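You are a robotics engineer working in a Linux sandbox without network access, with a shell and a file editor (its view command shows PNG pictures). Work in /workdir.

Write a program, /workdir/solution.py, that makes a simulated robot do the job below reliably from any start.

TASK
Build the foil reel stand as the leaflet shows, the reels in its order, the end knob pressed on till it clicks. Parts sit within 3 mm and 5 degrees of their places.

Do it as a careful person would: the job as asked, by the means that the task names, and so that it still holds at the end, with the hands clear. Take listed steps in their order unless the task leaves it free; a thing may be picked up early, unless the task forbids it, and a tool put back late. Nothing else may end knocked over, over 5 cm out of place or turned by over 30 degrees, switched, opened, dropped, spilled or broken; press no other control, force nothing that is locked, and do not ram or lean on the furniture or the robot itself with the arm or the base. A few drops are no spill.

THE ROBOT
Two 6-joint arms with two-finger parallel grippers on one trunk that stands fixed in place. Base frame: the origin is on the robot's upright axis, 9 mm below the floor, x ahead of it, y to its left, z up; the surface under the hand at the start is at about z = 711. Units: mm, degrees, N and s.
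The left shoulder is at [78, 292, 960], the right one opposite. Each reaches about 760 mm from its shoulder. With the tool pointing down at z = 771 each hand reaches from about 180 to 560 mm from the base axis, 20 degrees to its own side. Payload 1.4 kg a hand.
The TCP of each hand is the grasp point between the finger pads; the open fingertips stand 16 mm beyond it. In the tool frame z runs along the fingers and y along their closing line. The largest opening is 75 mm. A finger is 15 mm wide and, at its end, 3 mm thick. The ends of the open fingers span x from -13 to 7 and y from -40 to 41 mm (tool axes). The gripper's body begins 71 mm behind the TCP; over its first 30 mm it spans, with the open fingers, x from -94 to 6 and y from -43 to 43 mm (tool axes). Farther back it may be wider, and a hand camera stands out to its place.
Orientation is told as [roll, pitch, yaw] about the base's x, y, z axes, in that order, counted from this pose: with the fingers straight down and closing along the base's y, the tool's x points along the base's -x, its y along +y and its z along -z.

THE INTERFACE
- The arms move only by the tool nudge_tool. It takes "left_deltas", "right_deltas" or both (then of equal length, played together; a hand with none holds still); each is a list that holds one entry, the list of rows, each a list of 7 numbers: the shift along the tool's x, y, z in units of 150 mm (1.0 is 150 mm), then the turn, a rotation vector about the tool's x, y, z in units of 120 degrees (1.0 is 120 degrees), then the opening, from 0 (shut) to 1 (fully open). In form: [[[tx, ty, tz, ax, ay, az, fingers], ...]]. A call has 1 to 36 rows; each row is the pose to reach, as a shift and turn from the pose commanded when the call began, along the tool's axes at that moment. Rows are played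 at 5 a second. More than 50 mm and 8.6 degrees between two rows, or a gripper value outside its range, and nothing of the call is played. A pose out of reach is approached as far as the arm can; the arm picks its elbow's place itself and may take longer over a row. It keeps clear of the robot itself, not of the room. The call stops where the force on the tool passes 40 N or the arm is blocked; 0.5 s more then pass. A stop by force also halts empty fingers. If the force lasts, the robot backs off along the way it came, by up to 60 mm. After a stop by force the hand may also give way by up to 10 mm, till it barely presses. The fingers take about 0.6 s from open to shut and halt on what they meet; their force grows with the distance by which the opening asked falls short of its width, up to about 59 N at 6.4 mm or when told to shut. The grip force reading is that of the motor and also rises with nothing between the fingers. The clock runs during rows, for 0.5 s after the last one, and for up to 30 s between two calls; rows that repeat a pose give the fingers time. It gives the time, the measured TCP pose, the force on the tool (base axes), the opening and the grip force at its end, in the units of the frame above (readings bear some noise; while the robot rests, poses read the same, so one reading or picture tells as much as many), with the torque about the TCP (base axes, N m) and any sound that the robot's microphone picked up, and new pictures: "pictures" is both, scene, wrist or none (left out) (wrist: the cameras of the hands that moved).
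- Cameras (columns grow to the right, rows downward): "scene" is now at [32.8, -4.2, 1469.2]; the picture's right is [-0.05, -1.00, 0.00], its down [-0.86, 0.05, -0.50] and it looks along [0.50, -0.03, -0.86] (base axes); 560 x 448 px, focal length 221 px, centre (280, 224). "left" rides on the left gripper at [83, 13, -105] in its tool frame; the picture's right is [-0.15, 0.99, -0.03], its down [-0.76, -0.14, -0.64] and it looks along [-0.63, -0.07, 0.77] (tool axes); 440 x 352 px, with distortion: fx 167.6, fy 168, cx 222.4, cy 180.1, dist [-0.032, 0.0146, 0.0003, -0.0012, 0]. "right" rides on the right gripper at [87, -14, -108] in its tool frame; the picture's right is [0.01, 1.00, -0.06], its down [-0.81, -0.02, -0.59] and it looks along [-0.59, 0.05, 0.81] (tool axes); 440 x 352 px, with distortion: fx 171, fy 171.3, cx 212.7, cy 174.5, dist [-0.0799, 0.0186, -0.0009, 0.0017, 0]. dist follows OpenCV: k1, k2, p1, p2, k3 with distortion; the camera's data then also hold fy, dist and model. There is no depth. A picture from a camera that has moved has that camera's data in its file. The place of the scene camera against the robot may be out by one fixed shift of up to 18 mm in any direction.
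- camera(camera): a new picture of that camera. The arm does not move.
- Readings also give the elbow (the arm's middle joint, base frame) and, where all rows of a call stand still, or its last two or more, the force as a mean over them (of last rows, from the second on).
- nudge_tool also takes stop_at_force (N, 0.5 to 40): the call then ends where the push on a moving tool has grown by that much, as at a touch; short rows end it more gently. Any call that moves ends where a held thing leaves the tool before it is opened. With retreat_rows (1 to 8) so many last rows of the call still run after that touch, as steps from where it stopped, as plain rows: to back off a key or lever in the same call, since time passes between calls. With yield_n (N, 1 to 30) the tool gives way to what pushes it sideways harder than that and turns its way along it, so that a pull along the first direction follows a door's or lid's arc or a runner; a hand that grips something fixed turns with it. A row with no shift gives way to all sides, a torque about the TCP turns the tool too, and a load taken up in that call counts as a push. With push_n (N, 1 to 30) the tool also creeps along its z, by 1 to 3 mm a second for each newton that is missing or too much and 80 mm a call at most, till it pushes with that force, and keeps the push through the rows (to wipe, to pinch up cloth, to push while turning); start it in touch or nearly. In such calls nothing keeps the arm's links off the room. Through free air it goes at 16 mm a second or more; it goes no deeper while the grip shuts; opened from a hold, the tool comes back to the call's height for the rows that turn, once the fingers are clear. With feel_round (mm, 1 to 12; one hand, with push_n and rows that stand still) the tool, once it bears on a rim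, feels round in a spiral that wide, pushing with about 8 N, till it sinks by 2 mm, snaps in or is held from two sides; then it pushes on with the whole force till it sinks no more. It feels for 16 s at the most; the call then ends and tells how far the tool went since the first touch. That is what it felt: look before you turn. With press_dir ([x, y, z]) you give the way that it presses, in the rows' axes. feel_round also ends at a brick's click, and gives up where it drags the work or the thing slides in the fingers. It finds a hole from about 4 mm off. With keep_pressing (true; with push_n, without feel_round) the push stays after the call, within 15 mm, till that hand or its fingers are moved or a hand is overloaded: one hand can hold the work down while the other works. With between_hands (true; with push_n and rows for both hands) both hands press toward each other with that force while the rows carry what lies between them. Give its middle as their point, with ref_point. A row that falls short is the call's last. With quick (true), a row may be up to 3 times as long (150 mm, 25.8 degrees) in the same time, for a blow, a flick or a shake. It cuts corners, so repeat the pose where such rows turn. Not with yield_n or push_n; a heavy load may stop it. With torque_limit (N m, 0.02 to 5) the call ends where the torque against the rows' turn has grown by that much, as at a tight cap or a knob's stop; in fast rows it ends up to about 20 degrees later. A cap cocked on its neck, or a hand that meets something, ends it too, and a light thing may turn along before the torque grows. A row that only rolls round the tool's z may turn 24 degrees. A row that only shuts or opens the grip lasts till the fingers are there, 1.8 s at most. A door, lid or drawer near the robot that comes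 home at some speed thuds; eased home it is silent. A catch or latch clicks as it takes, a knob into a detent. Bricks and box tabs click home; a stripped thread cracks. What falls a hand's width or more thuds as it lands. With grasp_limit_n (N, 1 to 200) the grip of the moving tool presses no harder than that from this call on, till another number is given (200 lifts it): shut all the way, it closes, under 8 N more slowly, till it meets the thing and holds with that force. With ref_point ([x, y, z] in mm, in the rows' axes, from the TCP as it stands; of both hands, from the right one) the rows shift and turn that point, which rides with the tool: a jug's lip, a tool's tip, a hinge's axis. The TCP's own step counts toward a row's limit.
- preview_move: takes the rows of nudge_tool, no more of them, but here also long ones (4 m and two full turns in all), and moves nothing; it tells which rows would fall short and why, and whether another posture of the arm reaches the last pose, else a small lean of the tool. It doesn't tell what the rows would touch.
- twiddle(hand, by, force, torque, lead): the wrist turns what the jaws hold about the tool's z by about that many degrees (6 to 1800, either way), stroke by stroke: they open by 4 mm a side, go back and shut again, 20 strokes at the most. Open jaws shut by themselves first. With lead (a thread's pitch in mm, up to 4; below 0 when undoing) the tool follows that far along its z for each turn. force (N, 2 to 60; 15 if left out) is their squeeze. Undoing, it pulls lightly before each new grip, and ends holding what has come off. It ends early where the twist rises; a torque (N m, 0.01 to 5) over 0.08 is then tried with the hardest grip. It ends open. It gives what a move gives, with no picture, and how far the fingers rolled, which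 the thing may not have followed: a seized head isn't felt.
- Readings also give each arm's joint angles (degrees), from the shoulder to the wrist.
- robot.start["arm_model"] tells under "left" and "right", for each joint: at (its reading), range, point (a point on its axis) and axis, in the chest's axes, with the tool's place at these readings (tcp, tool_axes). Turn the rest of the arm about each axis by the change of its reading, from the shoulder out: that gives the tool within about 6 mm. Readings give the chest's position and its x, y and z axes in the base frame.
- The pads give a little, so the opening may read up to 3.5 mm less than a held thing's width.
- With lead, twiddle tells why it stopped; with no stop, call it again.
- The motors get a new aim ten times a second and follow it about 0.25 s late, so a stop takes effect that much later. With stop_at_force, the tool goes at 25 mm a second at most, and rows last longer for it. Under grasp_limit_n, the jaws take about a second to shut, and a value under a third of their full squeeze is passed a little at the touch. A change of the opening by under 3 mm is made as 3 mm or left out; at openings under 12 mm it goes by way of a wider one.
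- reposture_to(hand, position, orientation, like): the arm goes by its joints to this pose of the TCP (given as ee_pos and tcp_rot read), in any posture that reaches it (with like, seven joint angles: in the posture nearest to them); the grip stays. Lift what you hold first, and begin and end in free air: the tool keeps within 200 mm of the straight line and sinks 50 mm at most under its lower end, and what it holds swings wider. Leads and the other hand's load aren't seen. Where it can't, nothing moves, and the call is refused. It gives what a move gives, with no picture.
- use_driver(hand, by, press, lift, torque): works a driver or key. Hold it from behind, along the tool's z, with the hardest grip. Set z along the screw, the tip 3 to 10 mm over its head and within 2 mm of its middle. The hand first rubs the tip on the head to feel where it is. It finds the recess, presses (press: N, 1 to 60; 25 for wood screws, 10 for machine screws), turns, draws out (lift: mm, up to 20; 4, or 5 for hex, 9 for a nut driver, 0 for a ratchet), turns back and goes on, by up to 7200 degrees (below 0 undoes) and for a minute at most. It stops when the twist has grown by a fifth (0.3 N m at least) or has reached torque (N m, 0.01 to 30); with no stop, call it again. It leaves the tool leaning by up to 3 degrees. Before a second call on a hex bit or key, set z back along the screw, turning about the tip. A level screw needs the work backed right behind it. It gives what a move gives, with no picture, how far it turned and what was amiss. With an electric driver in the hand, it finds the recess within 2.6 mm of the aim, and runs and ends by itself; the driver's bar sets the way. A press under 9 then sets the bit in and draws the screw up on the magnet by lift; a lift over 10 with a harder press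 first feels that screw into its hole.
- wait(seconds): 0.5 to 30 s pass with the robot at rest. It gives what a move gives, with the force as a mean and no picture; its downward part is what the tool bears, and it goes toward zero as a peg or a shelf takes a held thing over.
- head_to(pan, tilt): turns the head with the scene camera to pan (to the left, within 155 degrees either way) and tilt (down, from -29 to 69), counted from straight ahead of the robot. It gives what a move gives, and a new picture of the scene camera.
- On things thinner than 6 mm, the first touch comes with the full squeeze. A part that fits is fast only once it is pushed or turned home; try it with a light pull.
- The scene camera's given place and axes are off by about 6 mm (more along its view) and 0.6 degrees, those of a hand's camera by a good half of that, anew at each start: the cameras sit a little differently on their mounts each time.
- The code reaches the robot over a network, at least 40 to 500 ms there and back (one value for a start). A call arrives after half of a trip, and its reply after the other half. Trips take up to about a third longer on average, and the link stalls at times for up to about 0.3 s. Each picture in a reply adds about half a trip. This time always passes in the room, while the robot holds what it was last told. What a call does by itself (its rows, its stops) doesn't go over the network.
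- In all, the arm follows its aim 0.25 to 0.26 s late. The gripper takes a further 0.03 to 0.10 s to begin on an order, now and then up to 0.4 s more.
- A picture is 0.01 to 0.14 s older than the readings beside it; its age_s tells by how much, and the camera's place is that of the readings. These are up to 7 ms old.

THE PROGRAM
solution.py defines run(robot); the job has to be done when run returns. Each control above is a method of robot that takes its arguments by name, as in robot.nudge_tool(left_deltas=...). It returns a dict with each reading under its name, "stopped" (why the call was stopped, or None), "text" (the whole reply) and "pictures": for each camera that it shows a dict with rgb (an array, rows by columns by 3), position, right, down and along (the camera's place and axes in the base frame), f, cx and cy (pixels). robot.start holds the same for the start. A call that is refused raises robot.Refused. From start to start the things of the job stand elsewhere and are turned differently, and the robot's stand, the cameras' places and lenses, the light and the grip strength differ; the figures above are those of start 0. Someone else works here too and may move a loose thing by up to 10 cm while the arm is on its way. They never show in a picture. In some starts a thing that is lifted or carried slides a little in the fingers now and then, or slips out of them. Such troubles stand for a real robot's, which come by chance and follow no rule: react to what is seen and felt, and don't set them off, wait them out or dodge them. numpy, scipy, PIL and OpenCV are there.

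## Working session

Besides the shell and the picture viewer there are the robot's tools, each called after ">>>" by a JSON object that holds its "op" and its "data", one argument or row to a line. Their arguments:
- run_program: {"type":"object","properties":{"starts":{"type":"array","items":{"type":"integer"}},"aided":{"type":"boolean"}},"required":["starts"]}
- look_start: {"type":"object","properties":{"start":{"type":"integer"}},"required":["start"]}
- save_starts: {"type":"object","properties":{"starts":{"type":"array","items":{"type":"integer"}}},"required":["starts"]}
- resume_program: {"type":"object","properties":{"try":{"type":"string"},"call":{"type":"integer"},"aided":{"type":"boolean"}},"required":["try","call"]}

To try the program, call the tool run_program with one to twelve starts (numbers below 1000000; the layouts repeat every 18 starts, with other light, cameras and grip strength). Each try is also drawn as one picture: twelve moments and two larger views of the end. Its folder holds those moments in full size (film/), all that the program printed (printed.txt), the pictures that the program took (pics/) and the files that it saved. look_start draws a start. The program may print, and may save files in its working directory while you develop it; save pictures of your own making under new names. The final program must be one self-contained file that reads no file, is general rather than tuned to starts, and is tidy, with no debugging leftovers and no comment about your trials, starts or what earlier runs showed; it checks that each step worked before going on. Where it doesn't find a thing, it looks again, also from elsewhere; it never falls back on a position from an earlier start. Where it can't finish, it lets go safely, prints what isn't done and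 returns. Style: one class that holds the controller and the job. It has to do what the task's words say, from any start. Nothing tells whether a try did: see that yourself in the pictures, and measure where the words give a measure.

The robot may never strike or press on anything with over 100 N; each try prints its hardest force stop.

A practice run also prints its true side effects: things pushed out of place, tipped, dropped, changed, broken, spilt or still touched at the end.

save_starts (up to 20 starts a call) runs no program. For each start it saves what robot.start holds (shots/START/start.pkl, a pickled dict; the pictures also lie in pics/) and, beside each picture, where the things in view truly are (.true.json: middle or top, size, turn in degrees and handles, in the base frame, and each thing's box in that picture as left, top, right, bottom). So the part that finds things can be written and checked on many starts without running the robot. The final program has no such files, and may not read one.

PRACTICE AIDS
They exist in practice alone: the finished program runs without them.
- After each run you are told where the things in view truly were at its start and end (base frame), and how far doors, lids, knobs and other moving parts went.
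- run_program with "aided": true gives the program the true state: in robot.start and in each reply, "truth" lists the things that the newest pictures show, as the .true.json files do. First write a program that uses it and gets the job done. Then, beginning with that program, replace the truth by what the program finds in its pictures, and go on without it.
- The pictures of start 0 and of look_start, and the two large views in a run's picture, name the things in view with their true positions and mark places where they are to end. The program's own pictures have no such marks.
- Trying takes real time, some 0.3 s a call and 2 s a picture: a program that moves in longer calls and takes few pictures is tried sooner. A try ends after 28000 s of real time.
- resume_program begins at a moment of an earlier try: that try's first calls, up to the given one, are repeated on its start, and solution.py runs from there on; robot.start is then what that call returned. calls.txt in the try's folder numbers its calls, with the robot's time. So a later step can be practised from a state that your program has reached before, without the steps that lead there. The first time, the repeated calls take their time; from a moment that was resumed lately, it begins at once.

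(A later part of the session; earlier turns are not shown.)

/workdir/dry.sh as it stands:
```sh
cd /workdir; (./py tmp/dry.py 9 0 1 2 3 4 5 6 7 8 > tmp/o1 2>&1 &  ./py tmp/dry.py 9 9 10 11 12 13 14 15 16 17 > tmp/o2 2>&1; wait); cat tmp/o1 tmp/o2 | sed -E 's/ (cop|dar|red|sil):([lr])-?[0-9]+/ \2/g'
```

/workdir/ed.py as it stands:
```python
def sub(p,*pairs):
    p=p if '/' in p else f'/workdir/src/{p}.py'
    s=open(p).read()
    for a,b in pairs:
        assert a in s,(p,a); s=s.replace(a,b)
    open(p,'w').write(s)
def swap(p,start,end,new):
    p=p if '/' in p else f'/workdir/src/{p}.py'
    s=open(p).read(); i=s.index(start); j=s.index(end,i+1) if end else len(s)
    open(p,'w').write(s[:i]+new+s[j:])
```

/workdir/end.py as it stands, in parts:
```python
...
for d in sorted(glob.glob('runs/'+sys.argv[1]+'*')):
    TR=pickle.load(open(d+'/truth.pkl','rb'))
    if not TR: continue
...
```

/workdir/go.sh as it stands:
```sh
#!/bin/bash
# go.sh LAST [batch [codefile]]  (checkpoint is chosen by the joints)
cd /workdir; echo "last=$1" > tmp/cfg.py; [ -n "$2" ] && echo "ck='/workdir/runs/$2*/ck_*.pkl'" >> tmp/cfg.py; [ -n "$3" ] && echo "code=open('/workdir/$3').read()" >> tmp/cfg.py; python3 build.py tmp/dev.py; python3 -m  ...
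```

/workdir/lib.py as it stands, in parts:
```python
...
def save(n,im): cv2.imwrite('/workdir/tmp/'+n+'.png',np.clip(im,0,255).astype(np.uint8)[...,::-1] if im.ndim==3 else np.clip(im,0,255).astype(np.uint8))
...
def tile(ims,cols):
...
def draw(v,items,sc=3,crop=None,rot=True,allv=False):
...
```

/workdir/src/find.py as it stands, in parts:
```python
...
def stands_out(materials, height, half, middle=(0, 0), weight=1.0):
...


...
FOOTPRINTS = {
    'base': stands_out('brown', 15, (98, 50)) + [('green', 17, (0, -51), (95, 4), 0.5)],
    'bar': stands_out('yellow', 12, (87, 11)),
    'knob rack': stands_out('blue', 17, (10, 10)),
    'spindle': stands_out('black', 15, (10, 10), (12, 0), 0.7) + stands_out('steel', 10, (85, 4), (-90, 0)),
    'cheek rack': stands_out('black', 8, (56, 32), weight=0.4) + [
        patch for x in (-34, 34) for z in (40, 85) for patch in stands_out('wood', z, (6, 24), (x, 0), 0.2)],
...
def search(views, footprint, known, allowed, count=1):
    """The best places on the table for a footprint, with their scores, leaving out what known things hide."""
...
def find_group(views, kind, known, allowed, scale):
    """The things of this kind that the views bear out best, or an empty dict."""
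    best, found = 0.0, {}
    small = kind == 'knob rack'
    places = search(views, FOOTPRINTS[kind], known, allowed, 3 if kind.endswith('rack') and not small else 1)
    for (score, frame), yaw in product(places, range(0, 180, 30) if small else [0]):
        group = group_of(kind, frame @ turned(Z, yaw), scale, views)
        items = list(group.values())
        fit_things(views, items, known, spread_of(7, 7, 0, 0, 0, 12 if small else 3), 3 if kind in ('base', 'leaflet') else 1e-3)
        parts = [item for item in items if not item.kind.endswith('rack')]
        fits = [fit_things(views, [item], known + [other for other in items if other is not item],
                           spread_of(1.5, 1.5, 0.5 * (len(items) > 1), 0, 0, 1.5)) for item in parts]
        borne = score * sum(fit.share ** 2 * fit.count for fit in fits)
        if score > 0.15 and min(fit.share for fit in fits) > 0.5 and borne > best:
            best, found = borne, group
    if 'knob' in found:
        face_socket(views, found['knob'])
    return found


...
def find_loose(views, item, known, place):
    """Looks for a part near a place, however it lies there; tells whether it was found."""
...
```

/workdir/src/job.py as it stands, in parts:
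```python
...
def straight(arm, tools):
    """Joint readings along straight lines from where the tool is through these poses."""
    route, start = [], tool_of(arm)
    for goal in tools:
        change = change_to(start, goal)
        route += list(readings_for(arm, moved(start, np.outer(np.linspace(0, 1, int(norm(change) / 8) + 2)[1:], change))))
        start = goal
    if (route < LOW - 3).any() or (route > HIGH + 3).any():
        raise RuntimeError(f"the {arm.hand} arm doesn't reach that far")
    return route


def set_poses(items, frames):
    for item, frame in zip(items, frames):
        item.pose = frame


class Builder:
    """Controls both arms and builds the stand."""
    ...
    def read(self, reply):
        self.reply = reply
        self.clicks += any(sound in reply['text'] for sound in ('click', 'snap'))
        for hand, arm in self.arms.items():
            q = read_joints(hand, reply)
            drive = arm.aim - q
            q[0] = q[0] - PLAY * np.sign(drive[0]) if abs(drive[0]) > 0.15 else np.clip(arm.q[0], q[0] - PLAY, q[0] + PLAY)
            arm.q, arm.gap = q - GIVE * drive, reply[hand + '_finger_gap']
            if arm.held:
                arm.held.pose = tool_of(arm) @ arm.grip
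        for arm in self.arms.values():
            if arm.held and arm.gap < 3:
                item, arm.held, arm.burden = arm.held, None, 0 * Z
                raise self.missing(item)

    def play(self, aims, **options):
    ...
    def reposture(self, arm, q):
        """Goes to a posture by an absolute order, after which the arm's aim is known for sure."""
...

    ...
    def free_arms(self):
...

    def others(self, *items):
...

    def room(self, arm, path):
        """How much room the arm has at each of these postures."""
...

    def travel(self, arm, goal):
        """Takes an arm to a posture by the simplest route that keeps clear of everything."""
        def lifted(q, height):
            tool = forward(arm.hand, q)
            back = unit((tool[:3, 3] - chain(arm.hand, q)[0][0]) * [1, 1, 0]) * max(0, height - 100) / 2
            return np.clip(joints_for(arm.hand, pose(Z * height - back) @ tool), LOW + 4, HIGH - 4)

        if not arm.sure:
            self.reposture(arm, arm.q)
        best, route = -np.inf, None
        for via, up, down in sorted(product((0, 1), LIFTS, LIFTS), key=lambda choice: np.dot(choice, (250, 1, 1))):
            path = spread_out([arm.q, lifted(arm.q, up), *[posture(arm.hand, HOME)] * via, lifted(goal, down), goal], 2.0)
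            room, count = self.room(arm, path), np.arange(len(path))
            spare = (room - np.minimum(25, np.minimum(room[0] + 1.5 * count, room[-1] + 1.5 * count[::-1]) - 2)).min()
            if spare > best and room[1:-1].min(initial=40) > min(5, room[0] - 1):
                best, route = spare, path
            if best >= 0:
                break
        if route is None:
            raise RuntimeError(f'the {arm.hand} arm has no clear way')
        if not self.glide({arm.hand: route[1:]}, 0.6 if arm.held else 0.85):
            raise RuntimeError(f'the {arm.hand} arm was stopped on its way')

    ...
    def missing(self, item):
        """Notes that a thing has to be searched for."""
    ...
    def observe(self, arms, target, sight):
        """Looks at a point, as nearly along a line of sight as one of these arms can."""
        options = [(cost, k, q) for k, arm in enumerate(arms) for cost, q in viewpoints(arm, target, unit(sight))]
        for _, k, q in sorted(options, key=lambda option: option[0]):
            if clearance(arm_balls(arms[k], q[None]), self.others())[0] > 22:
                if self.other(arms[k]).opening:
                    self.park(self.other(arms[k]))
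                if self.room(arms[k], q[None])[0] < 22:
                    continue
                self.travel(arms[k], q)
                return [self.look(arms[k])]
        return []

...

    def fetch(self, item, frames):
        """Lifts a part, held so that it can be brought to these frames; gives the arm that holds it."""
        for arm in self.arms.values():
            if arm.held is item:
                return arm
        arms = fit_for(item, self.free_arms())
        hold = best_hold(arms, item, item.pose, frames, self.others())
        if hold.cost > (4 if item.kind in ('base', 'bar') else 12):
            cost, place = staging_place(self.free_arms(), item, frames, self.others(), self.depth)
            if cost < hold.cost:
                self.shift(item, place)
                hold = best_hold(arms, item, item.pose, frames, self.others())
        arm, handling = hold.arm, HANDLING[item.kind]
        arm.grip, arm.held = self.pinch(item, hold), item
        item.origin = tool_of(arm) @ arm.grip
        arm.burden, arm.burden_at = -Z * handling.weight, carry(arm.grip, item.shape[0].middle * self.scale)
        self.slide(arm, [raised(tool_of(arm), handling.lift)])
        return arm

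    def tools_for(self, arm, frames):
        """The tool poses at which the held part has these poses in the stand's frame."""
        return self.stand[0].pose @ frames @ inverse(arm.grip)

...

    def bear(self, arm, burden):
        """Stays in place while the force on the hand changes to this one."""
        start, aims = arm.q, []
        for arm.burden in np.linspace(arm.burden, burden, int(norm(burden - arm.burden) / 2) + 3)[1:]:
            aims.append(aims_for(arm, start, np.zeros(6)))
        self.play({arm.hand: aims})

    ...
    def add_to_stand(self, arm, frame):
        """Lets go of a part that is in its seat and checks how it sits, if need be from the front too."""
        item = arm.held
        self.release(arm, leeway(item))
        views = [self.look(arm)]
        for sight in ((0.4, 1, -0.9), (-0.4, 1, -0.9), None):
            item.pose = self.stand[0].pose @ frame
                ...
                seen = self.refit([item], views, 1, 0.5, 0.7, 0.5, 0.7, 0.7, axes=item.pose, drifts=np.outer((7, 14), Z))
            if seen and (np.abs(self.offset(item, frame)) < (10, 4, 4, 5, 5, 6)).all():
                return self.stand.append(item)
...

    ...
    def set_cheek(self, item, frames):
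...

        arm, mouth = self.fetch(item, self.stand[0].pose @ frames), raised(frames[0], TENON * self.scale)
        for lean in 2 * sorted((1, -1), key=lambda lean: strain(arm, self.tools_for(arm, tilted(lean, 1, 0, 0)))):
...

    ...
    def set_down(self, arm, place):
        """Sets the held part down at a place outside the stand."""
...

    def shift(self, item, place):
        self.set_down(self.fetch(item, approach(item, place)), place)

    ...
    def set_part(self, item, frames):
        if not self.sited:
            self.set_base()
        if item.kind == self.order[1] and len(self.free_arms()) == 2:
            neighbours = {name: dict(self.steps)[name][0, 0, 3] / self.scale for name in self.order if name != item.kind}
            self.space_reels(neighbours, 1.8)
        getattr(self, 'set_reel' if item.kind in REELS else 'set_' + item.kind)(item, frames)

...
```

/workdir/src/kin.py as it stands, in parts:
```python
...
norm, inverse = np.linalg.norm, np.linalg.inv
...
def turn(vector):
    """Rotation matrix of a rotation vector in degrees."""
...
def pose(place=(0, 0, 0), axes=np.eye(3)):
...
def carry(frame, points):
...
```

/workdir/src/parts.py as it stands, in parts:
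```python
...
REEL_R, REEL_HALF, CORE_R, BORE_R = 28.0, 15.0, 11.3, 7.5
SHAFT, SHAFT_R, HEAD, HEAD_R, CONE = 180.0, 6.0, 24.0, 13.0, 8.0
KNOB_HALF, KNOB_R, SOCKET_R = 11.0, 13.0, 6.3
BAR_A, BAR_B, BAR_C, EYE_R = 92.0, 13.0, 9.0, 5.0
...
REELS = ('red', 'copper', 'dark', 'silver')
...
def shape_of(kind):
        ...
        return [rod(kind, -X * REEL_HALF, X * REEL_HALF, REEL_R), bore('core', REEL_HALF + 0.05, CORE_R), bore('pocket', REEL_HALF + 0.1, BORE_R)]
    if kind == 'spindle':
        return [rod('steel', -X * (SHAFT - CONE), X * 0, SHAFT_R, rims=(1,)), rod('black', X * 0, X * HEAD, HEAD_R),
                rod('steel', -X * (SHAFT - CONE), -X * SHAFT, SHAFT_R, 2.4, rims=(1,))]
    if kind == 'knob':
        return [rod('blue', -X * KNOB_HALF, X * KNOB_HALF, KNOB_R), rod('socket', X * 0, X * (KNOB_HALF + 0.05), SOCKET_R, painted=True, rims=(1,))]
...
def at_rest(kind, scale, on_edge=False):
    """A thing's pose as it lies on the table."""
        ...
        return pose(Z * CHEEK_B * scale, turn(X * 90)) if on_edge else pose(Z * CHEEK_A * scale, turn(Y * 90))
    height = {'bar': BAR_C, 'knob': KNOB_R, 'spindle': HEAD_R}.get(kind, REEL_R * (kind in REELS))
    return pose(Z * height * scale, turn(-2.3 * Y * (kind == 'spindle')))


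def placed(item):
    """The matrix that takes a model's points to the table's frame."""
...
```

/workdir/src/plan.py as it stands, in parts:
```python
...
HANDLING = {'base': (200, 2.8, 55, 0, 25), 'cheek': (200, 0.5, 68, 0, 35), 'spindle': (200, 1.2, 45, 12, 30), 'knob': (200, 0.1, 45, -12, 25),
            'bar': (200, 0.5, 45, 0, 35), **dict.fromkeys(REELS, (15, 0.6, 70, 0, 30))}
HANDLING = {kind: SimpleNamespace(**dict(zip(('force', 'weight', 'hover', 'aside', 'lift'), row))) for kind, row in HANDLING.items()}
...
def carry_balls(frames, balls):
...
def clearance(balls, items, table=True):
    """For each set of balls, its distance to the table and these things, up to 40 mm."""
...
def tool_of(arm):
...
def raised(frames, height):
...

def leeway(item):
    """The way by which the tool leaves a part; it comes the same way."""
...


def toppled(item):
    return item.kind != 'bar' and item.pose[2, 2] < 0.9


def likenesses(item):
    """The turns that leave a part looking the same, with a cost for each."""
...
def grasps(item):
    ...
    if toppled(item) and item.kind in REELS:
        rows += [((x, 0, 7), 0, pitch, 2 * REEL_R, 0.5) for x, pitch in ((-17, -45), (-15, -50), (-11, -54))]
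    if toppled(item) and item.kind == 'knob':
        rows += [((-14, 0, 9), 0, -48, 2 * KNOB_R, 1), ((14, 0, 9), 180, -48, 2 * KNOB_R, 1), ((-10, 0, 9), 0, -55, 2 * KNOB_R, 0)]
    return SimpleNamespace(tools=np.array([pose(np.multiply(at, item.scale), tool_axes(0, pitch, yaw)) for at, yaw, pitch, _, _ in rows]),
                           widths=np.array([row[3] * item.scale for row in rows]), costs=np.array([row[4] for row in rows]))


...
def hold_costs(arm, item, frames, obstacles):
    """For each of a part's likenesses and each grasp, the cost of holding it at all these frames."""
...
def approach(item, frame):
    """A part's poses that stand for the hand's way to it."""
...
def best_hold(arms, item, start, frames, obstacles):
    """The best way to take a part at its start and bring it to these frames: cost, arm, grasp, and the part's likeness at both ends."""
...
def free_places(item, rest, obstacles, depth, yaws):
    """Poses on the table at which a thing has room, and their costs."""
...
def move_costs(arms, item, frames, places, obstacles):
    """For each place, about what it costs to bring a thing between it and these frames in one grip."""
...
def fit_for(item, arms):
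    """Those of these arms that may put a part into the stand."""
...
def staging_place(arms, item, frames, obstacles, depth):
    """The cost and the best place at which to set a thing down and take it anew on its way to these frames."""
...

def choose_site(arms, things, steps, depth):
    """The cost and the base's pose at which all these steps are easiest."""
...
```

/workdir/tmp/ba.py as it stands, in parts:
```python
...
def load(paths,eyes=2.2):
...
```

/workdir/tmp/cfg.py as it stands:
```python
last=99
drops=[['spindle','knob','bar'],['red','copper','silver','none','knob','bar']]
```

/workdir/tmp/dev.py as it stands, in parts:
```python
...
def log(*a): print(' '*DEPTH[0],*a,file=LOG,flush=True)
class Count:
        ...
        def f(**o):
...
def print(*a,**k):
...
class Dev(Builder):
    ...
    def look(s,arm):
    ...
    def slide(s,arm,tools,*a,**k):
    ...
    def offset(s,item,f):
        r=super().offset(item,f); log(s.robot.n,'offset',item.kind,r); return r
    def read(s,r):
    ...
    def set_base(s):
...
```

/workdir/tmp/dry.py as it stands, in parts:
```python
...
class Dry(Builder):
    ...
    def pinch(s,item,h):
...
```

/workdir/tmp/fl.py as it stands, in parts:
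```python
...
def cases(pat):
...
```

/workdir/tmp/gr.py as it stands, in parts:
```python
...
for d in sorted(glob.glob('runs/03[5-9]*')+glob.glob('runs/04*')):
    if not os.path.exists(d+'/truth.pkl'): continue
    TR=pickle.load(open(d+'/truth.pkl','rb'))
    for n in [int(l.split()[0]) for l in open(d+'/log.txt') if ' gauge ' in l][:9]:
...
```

```bash
cd /workdir && cat > tmp/e.py <<'E'
from ed import *
swap('job','    def fetch(','    def tools_for(','''    def lift(self, item, frames, arms, regrips):
        """Lifts a part, held so that it can be brought to these frames, if need be by way of other places; gives the arm that holds it."""
        hold = best_hold(arms, item, item.pose, frames, self.others())
        if regrips and hold.cost > (4 if item.kind in ('base', 'bar') else 12):
            cost, place = staging_place(self.free_arms(), item, frames, self.others(), self.depth)
            if cost < hold.cost:
                self.shift(item, place, regrips - 1)
                hold = best_hold(arms, item, item.pose, frames, self.others())
        arm, handling = hold.arm, HANDLING[item.kind]
        arm.grip, arm.held = self.pinch(item, hold), item
        item.origin = tool_of(arm) @ arm.grip
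        arm.burden, arm.burden_at = -Z * handling.weight, carry(arm.grip, item.shape[0].middle * self.scale)
        self.slide(arm, [raised(tool_of(arm), handling.lift)])
        return arm

    def fetch(self, item, frames):
        """Gives an arm that holds a part so that it can be brought to these poses in the stand's frame."""
        holders = [arm for arm in self.arms.values() if arm.held is item]
        return holders[0] if holders else self.lift(item, self.stand[0].pose @ frames, fit_for(item, self.free_arms()), 1)

''')
sub('job',("self.fetch(item, self.stand[0].pose @ frames)","self.fetch(item, frames)"),
("""    def shift(self, item, place):
        self.set_down(self.fetch(item, approach(item, place)), place)""","""    def shift(self, item, place, regrips=2):
        self.set_down(self.lift(item, approach(item, place), self.free_arms(), regrips), place)"""),
("""arm.held, None, 0 * Z
                raise self.missing(item)""","""arm.held, None, 0 * Z
                item.pose = raised(item.pose, -carry(placed(item), item.shape[0].corners)[:, 2].min())
                raise self.missing(item)"""),
('''    def travel(self, arm, goal):
        """Takes an arm to a posture by the simplest route that keeps clear of everything."""''','''    def route(self, arm, goal):
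        """The simplest route to a posture that keeps clear of everything, or None."""'''),
("""        if not arm.sure:
            self.reposture(arm, arm.q)
        best, route""","        best, route"),
("""                break
        if route is None:""","""                break
        return route

    def travel(self, arm, goal):
        if not arm.sure:
            self.reposture(arm, arm.q)
        route = self.route(arm, goal)
        if route is None:"""),
("""                if self.room(arms[k], q[None])[0] < 22:
                    continue
                self.travel(arms[k], q)
                return [self.look(arms[k])]
""","""                if self.room(arms[k], q[None])[0] > 22 and self.route(arms[k], q) is not None:
                    self.travel(arms[k], q)
                    return [self.look(arms[k])]
"""),
("""            if seen and (np.abs(self.offset(item, frame)) < (10, 4, 4, 5, 5, 6)).all():""","""            if seen and self.seated(item, frame):"""),
('''    def bear(self, arm, burden):''','''    def seated(self, item, frame):
        return (np.abs(self.offset(item, frame @ likenesses(item)[0])) < (10, 4, 4, 6.5, 5, 6)).all(1).any()

    def bear(self, arm, burden):'''),
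("""        if not self.sited:
            self.set_base()
        if item.kind ==""","""        if not self.sited:
            self.set_base()
        if len(self.free_arms()) == 2 and self.seated(item, frames[0]):
            item.pose = self.stand[0].pose @ frames[0]
            return self.stand.append(item)
        if item.kind =="""))
sub('/workdir/tmp/dev.py',("log(s.robot.n,'offset',item.kind,r)","log(s.robot.n,'offset',item.kind,r.reshape(-1,6)[0])"))
E
python3 tmp/e.py; cat > tmp/d6.py <<'E'
from lib import *
np.set_printoptions(precision=1,linewidth=200)
for d in sys.argv[1:]:
    ck=sorted(glob.glob(f'runs/{d}/ck_*.pkl'),key=lambda p:int(p.split('ck_')[1][:-4]))[-1]
    b=Builder.__new__(Builder); vars(b).update(pickle.load(open(ck,'rb')))
    name,frames=b.steps[len(b.stand)-1]; item=b.things[name]; F=b.stand[0].pose@frames; t=time.time()
    print(d,name,item.pose[:3,3],item.pose[:3,0])
    for a in [None,*b.arms.values()]: print(' pick',a and a.hand,hold_costs(a,item,approach(item,item.pose),b.others()).min(0)[-6:])
    print(' rest',hold_costs(None,item,approach(item,at_rest(item.kind,item.scale)),[]).min(0)[-6:])
    h=best_hold(fit_for(item,b.free_arms()),item,item.pose,F,b.others()); c,p=staging_place(b.free_arms(),item,F,b.others(),b.depth)
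    print('   direct',h.cost,'staged',c,p is not None and p[:3,3],'%.1fs'%(time.time()-t))
E
./py tmp/d6.py 046_start99 046_start103 046_start104 046_start100 045_start95 045_start96; ls runs/046_start98/v1[89]?.pkl | head -4
```

```text
046_start99 copper [431.8 176.3  14.9] [ 0. -0. -1.]
 pick None [inf inf inf inf inf inf]
 pick left [inf inf inf inf inf inf]
 pick right [inf inf inf inf inf inf]
 rest [0.  0.2 0.3 0.3 0.3 1.3]
   direct inf staged inf False 1.2s
046_start103 copper [487.8  95.4  15.2] [-0. -0. -1.]
 pick None [inf inf inf inf 1.7 0.9]
 pick left [inf inf inf inf inf inf]
 pick right [inf inf inf inf inf inf]
 rest [0.  0.2 0.3 0.3 0.3 1.5]
   direct inf staged inf False 1.1s
046_start104 knob [437.7 148.9  11.8] [ 0.  1. -0.]
 pick None [inf inf inf]
 pick left [inf inf inf]
 pick right [inf inf inf]
 rest [0.2 0.1 0. ]
   direct inf staged inf False 0.4s
046_start100 knob [363.3  42.8  11.4] [ 0.2  1.  -0. ]
 pick None [0.3 0.2 0.1]
 pick left [inf inf inf]
 pick right [0.3 0.2 0.1]
 rest [0.3 0.2 0.1]
   direct inf staged 1.649230811525725 [ 480. -100.   12.] 2.0s
045_start95 cheek 1 [628.2 -34.6   8.4] [-0. -0. -1.]
 pick None [inf inf inf inf inf inf]
 pick left [inf inf inf inf inf inf]
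 pick right [inf inf inf inf inf inf]
 rest [inf inf inf inf inf inf]
   direct inf staged inf False 1.1s
045_start96 cheek 2 [657.4  86.5  36.9] [-0.3 -1.   0. ]
 pick None [0.8 0.8 0.8 0.7 0.7 0.7]
 pick left [inf inf inf inf inf inf]
 pick right [inf inf inf inf inf inf]
 rest [inf inf inf inf inf inf]
   direct inf staged inf False 1.1s
runs/046_start98/v188.pkl
runs/046_start98/v190.pkl
runs/046_start98/v192.pkl
runs/046_start98/v194.pkl
```

```bash
cd /workdir && cat > tmp/d7.py <<'E'
from lib import *
sys.path.insert(0,'tmp'); from fl import cases
_f=fit_things
def ft(V,items,*a):
    p=items[0].pose; r=_f(V,items,*a); print(p[:3,3],p[:3,0],'->',items[0].pose[:3,3],r.share,r.count); P.append(items[0]); return r
find_loose.__globals__['fit_things']=ft; P=[]
for d,name,V,item,known,tr in cases('046_start98'):
    ck=sorted(glob.glob(d+'/ck_*.pkl'))[-1]; B=pickle.load(open(ck,'rb'))
    print([(s,f[:2,3],f[:2,0]) for s,f in search(V,FOOTPRINTS['spindle'],known,B['depth']>-25,3)],tr)
    print(find_group(V,'spindle',known,B['depth']>-25,item.scale).keys())
    save('a',tile([draw(v,P[:1],1) for v in V],4))
E
./py tmp/d7.py
```

```text
[(np.float32(0.69124234), array([ 433., -421.]), array([ 0.4, -0.9])), (np.float32(0.64757824), array([ 427., -436.]), array([1. , 0.2])), (np.float32(0.61794335), array([ 442., -421.]), array([-0.3, -1. ]))] ([454.0, -346.0, 716.0], 92)
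[ 433.  -421.    12.5] [ 0.4 -0.9  0. ] -> [ 435.6 -418.4   12.5] 0.34516849462437804 276.7621684392991
[ 435.6 -418.4   12.5] [ 0.3 -1.   0. ] -> [ 435.8 -418.4   12.5] 0.35114805234872154 265.0924465071394
dict_keys([])
```

View /workdir/tmp/a.png

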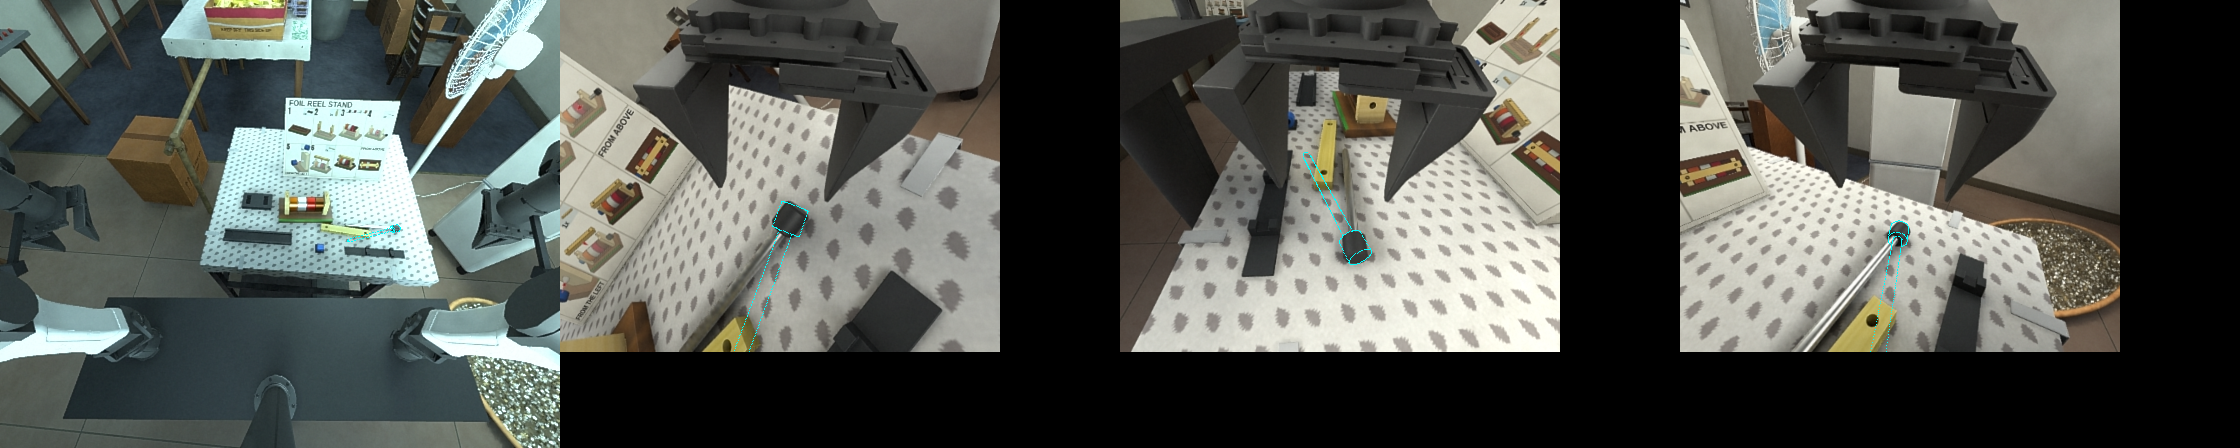

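```bash
cd /workdir && cat > tmp/e.py <<'E'
from ed import *
sub('find',("    'spindle': stands_out('black', 15, (10, 10), (12, 0), 0.7) + stands_out('steel', 10, (85, 4), (-90, 0)),\n","    'spindle': stands_out('black', 15, (10, 10)),\n"),
("""    small = kind == 'knob rack'
    places = search(views, FOOTPRINTS[kind], known, allowed, 3 if kind.endswith('rack') and not small else 1)
    for (score, frame), yaw in product(places, range(0, 180, 30) if small else [0]):
""","""    small, yaws = kind == 'knob rack', {'knob rack': range(0, 180, 30), 'spindle': range(0, 360, 10)}.get(kind, [0])
    places = search(views, FOOTPRINTS[kind], known, allowed, 3 if kind.endswith('rack') and not small else 1)
    for (score, frame), yaw in product(places, yaws):
"""))
sub('parts',("""    height = {'bar': BAR_C, 'knob': KNOB_R, 'spindle': HEAD_R}.get(kind, REEL_R * (kind in REELS))
    return pose(Z * height * scale, turn(-2.3 * Y * (kind == 'spindle')))
""","""    if kind == 'spindle':
        return pose((Z * HEAD_R - X * HEAD / 2) * scale, turn(Y * -2.3))
    return pose(Z * scale * {'bar': BAR_C, 'knob': KNOB_R}.get(kind, REEL_R * (kind in REELS)))
"""))
sub('plan',("""def toppled(item):
    return item.kind != 'bar' and item.pose[2, 2] < 0.9
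""","""def toppled(item):
    return item.kind != 'bar' and item.pose[2, 2] < 0.9 or item.kind == 'knob' and item.pose[2, 3] < KNOB_R + 1
"""),
("""        rows += [((x, 0, 7), 0, pitch, 2 * REEL_R, 0.5) for x, pitch in ((-17, -45), (-15, -50), (-11, -54))]
""","""        rows += [(turn(Y * pitch) @ Z * 10 - X * x, 0, pitch, 2 * REEL_R, 0.5) for x, pitch in product((9, 4), (-45, -52, -70, -90, -110))]
"""),
("""        rows += [((-14, 0, 9), 0, -48, 2 * KNOB_R, 1), ((14, 0, 9), 180, -48, 2 * KNOB_R, 1), ((-10, 0, 9), 0, -55, 2 * KNOB_R, 0)]
""","""        rows += [(turn(Z * yaw) @ (turn(Y * pitch) @ Z * 11 - X * 3), yaw, pitch, 2 * KNOB_R, 2)
                 for yaw, pitch in product((0, 180), (0, -25, -50, -70, -90, -110))]
        rows += [((0, 0, 9), yaw, pitch, 2 * KNOB_HALF, 2) for yaw, pitch in product((-90, 90), (0, -15))]
"""),
("def choose_site(",'''def open_place(arms, item, obstacles, depth):
    """The place with the most room around it to which a part can be brought as it lies, or None."""
    obstacles = [other for other in obstacles if other is not item]
    places, costs = free_places(item, lowered(item, pose(axes=item.pose[:3, :3])), obstacles, depth, range(0, 360, 30))
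    costs += move_costs(arms, item, approach(item, item.pose), places, obstacles) + norm(places[:, :2, 3] - (420, 0), axis=1) / 150
    costs -= clearance(carry_balls(places, np.array([[0, 0, 0, 80]])), obstacles, False) / 20
    best = places[np.argsort(costs)[:20]]
    return next((place for place in best if best_hold(arms, item, item.pose, approach(item, place), obstacles).cost < np.inf), None)


def choose_site('''),
("def leeway(",'''def lowered(item, frame):
    """A part's pose after it has sunk from this one onto the table."""
    return raised(frame, -carry(frame, item.shape[0].corners * item.scale)[:, 2].min())


def leeway('''))
sub('job',("raised(item.pose, -carry(placed(item), item.shape[0].corners)[:, 2].min())","lowered(item, item.pose)"),
("""            if cost < hold.cost:
                self.shift(item, place, regrips - 1)
                hold = best_hold(arms, item, item.pose, frames, self.others())
""","""            if cost >= hold.cost:
                place = None if hold.cost < np.inf else open_place(self.free_arms(), item, self.others(), self.depth)
            if place is not None:
                self.shift(item, place, 0)
                return self.lift(item, frames, arms, regrips - 1 if cost == np.inf else 0)
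"""),("fit_for(item, self.free_arms()), 1)","fit_for(item, self.free_arms()), 2)"))
E
python3 tmp/e.py; sed -i "s/^    print('   direct',h.cost,'staged',c,p is not None and p\[:3,3\],/    o=open_place(b.free_arms(),item,b.others(),b.depth); print('   direct',h.cost,'staged',c,p is not None and p[:3,3],'open',o is not None and o[:3,3],o is not None and (setattr(item,'pose',o) or staging_place(b.free_arms(),item,F,b.others(),b.depth)[0]),/; /' pick'/d; /' rest'/d" tmp/d6.py; ./py tmp/d6.py 046_start99 046_start103 046_start104 046_start100 045_start95 045_start96 045_start93; sed -i 's/print(p\[:3,3\].*r.count); //' tmp/d7.py; time ./py tmp/d7.py; bash dry.sh | cut -c1-130
```

```text
046_start99 copper [431.8 176.3  14.9] [ 0. -0. -1.]
   direct inf staged inf False open [620.  320.   16.1] inf 59.0s
046_start103 copper [487.8  95.4  15.2] [-0. -0. -1.]
   direct inf staged 4.333225290520707 [360.  -20.   27.3] open [360.  -20.   15.5] 1.882979449617057 23.2s
046_start104 knob [437.7 148.9  11.8] [ 0.  1. -0.]
   direct inf staged 3.6642180795581925 [600.  220.   12.7] open [660.  220.   13.2] 5.406340359306339 6.8s
046_start100 knob [363.3  42.8  11.4] [ 0.2  1.  -0. ]
   direct 3.932563651862268 staged 1.4517610244925718 [ 480. -100.   12.] open [ 600.  -180.    12.4] 1.5873033393742895 17.8s
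045_start95 cheek 1 [628.2 -34.6   8.4] [-0. -0. -1.]
   direct inf staged inf False open False False 3.0s
045_start96 cheek 2 [657.4  86.5  36.9] [-0.3 -1.   0. ]
   direct inf staged inf False open False False 2.9s
045_start93 cheek 2 [398.1 285.1  17.4] [0.6 0.1 0.8]
   direct inf staged inf False open False False 5.0s
[(np.float32(0.6031311), array([ 436., -430.]), array([1., 0.])), (np.float32(0.41961318), array([ 244., -277.]), array([1., 0.])), (np.float32(0.29394737), array([ 256., -154.]), array([1., 0.]))] ([454.0, -346.0, 716.0], 92)
dict_keys(['spindle'])
0 439,-120,-100 bas:r-30 che:l-42@52 che:l-35@48 l r r l spi:r22 brace1.8 kno:l-45 spi:r22 r r r r bar:r-15 | 160 calls 386s cpu 1
1 374,-297,-96 che:r-42@52 che:r-35@48 r r r r spi:r12 brace1.8 kno:l-45 spi:r12 r r r r bar:r0 | 147 calls 348s cpu 10
2 500,0,-89 bas:r-30 bas:r-25e che:l-42@52 che:l-26@48 l r r l spi:r22 brace1.7 kno:l-45 spi:r-38 r r l l bar:l-42 | 169 calls 399
3 460,140,-89 bas:l15 che:l-15@48 che:l-15@48 l l l l spi:r-38 brace1.8 kno:l-38 spi:r-38 l l l l bar:l-42 | 158 calls 370s cpu 10
4 439,-120,-100 bas:r-15 che:l-42@52 che:l-35@48 l r r r spi:r32 brace1.8 kno:l-45 spi:r22 r r r r bar:r-15 | 157 calls 376s cpu 1
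5 540,-60,-100 bas:r-30 che:l-42@52 che:l-35@52 l r r l spi:r22 brace1.7 kno:l-45 spi:r-38 r r r l(3) bar:r-30 | 160 calls 395s cp
6 520,-59,-109 bas:r-30 che:l-42@52 che:l-35@48 l r r l spi:r-38(3) brace1.7 kno:l-38 spi:r-38 r r r l bar:r-42 | 162 calls 389s c
7 500,120,-109 bas:l-30 che:l-15@48 che:l-15@48 l l l l spi:r-38(3) brace1.7 kno:l-30(4) spi:r-38 l l l l bar:r-42 | 157 calls 390
8 500,-80,-100 bar:r-15 bas:r-15 che:l-42@52 che:l-35@48 l r r l spi:r32 brace1.7 kno:l-45 spi:r-38 r r r l bar:r-30 | 171 calls 4
9 480,20,-89 bas:l-30 che:l-35@48 che:l-26@48 l r l l spi:r22 brace1.8 kno:l-45 spi:r-38 r r l l bar:r-42 | 162 calls 389s cpu 11
10 540,60,-89 bas:r-40e(4) bas:r-25e(3) che:l-35@48 che:l-26@48 l l l l spi:r22(3) brace1.6 kno:l-45 spi:r-38(3) r(4) l l l bar:r-
11 459,139,-70 bas:l0 che:l-15@48 che:l-15@48 l l l l spi:r12 brace1.9 kno:l-45 spi:r22 l l l l bar:l-42 | 157 calls 359s cpu 12
12 419,-280,-100 bas:r0 che:r-42@52 che:r-35@48 r r r r spi:r12 brace1.8 kno:l-45 spi:r12 r r r r bar:r-15 | 156 calls 367s cpu 9
13 520,-40,-100 bas:r-30 bas:r-40e che:l-42@52 che:l-35@48 l r r l spi:r22 brace1.7 kno:l-45 spi:r-38 r r r l bar:r-42 | 169 calls
14 460,-40,-89 bas:r-15 che:l-42@52 che:l-26@48 l r r l spi:r22 brace1.7 kno:l-45 spi:r22 r r r l bar:r-30 | 161 calls 393s cpu 12
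15 480,-60,-100 bas:r-15 bas:r-15 che:l-42@52 che:l-35@48 l r r l spi:r32 brace1.7 kno:l-45 spi:r-38 r r r l bar:r-30 | 170 calls 
16 460,-119,-109 bas:r-15 che:l-42@52 che:l-35@48 l r r l spi:r32 brace1.8 kno:l-45 spi:r-38 r r r r bar:r-15 | 159 calls 376s cpu
17 420,-40,-89 bas:r-15 che:l-35@48 che:l-15@48 l r r l spi:r22 brace1.7 kno:l-45 spi:r22 r r r l bar:r-15 | 160 calls 385s cpu 10
real	0m5.940s
user	0m5.811s
sys	0m0.110s
```

```bash
cd /workdir && python3 - <<'E'
from ed import *
sub('job',("self.shift(item, place, 0)","self.shift(item, place, regrips - 1)"))
sub('/workdir/end.py',("    TR=pickle.load(open(d+'/truth.pkl','rb'))","    if not os.path.exists(d+'/truth.pkl'): continue\n    TR=pickle.load(open(d+'/truth.pkl','rb'))"))
E
cat end.py; ./py tmp/dry.py 9 10 | cut -c1-200; ./go.sh 99; cat tmp/cfg.py
```

```text
from lib import *
import re
for d in sorted(glob.glob('runs/'+sys.argv[1]+'*')):
    if not os.path.exists(d+'/truth.pkl'): continue
    TR=pickle.load(open(d+'/truth.pkl','rb'))
    if not TR: continue
    L=TR[max(TR)]; B=[t for t in L if 'base' in t['name']][0]; s=max(B['size'])/210 if 'size' in B else 1
    ck=pickle.load(open(max(glob.glob(d+'/ck_*.pkl'),key=os.path.getmtime),'rb'))
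    if 'order' not in ck: print(d[-2:],'no order'); continue
    s=ck['scale']; C=[np.array(t['centre']) for t in L if 'cheek' in t['name']]; R=ck['things']['base'].pose[:3,:3]; x=unit((C[0]-C[-1])*[1,1,0]); x=x*np.sign(x@R[:,0]); R=np.c_[x,np.cross(Z,x),Z]
    W={**{n+' foil reel':(32*k-48,54) for k,n in enumerate(ck['order'])},'steel spindle':(4.5,55.5),'blue end knob':(-95.6,55.5),'top bar':(0,107)}; P={t['name']:(np.array(t['centre'])-B['centre'])@R+Z*15*s for t in L}
    E=[P[n]-s*np.array([x,0,z]) if n in P else Z*99 for n,(x,z) in W.items()]
    print(d[-2:],''.join(n[0] for n in ck['order']),*['%.1f'%e[0] if norm(e[1:])<2.6 else str(e.round(0)) for e in E],'OK' if norm(E,axis=1).max()<3.0 else 'BAD')
10 540,60,-89 bas:r-40e bas:r-30 bas:r-25e(3) che:l-35@48 che:l-26@48 cop:l-10 dar:l10 red:l-20 sil:l-20 spi:r22(3) brace1.6 kno:l-45 spi:r-38(3) dar:r-10(4) red:l-20 sil:l-20 cop:l-10 bar:r-15 bar:l-
2123 lines
last=99
```

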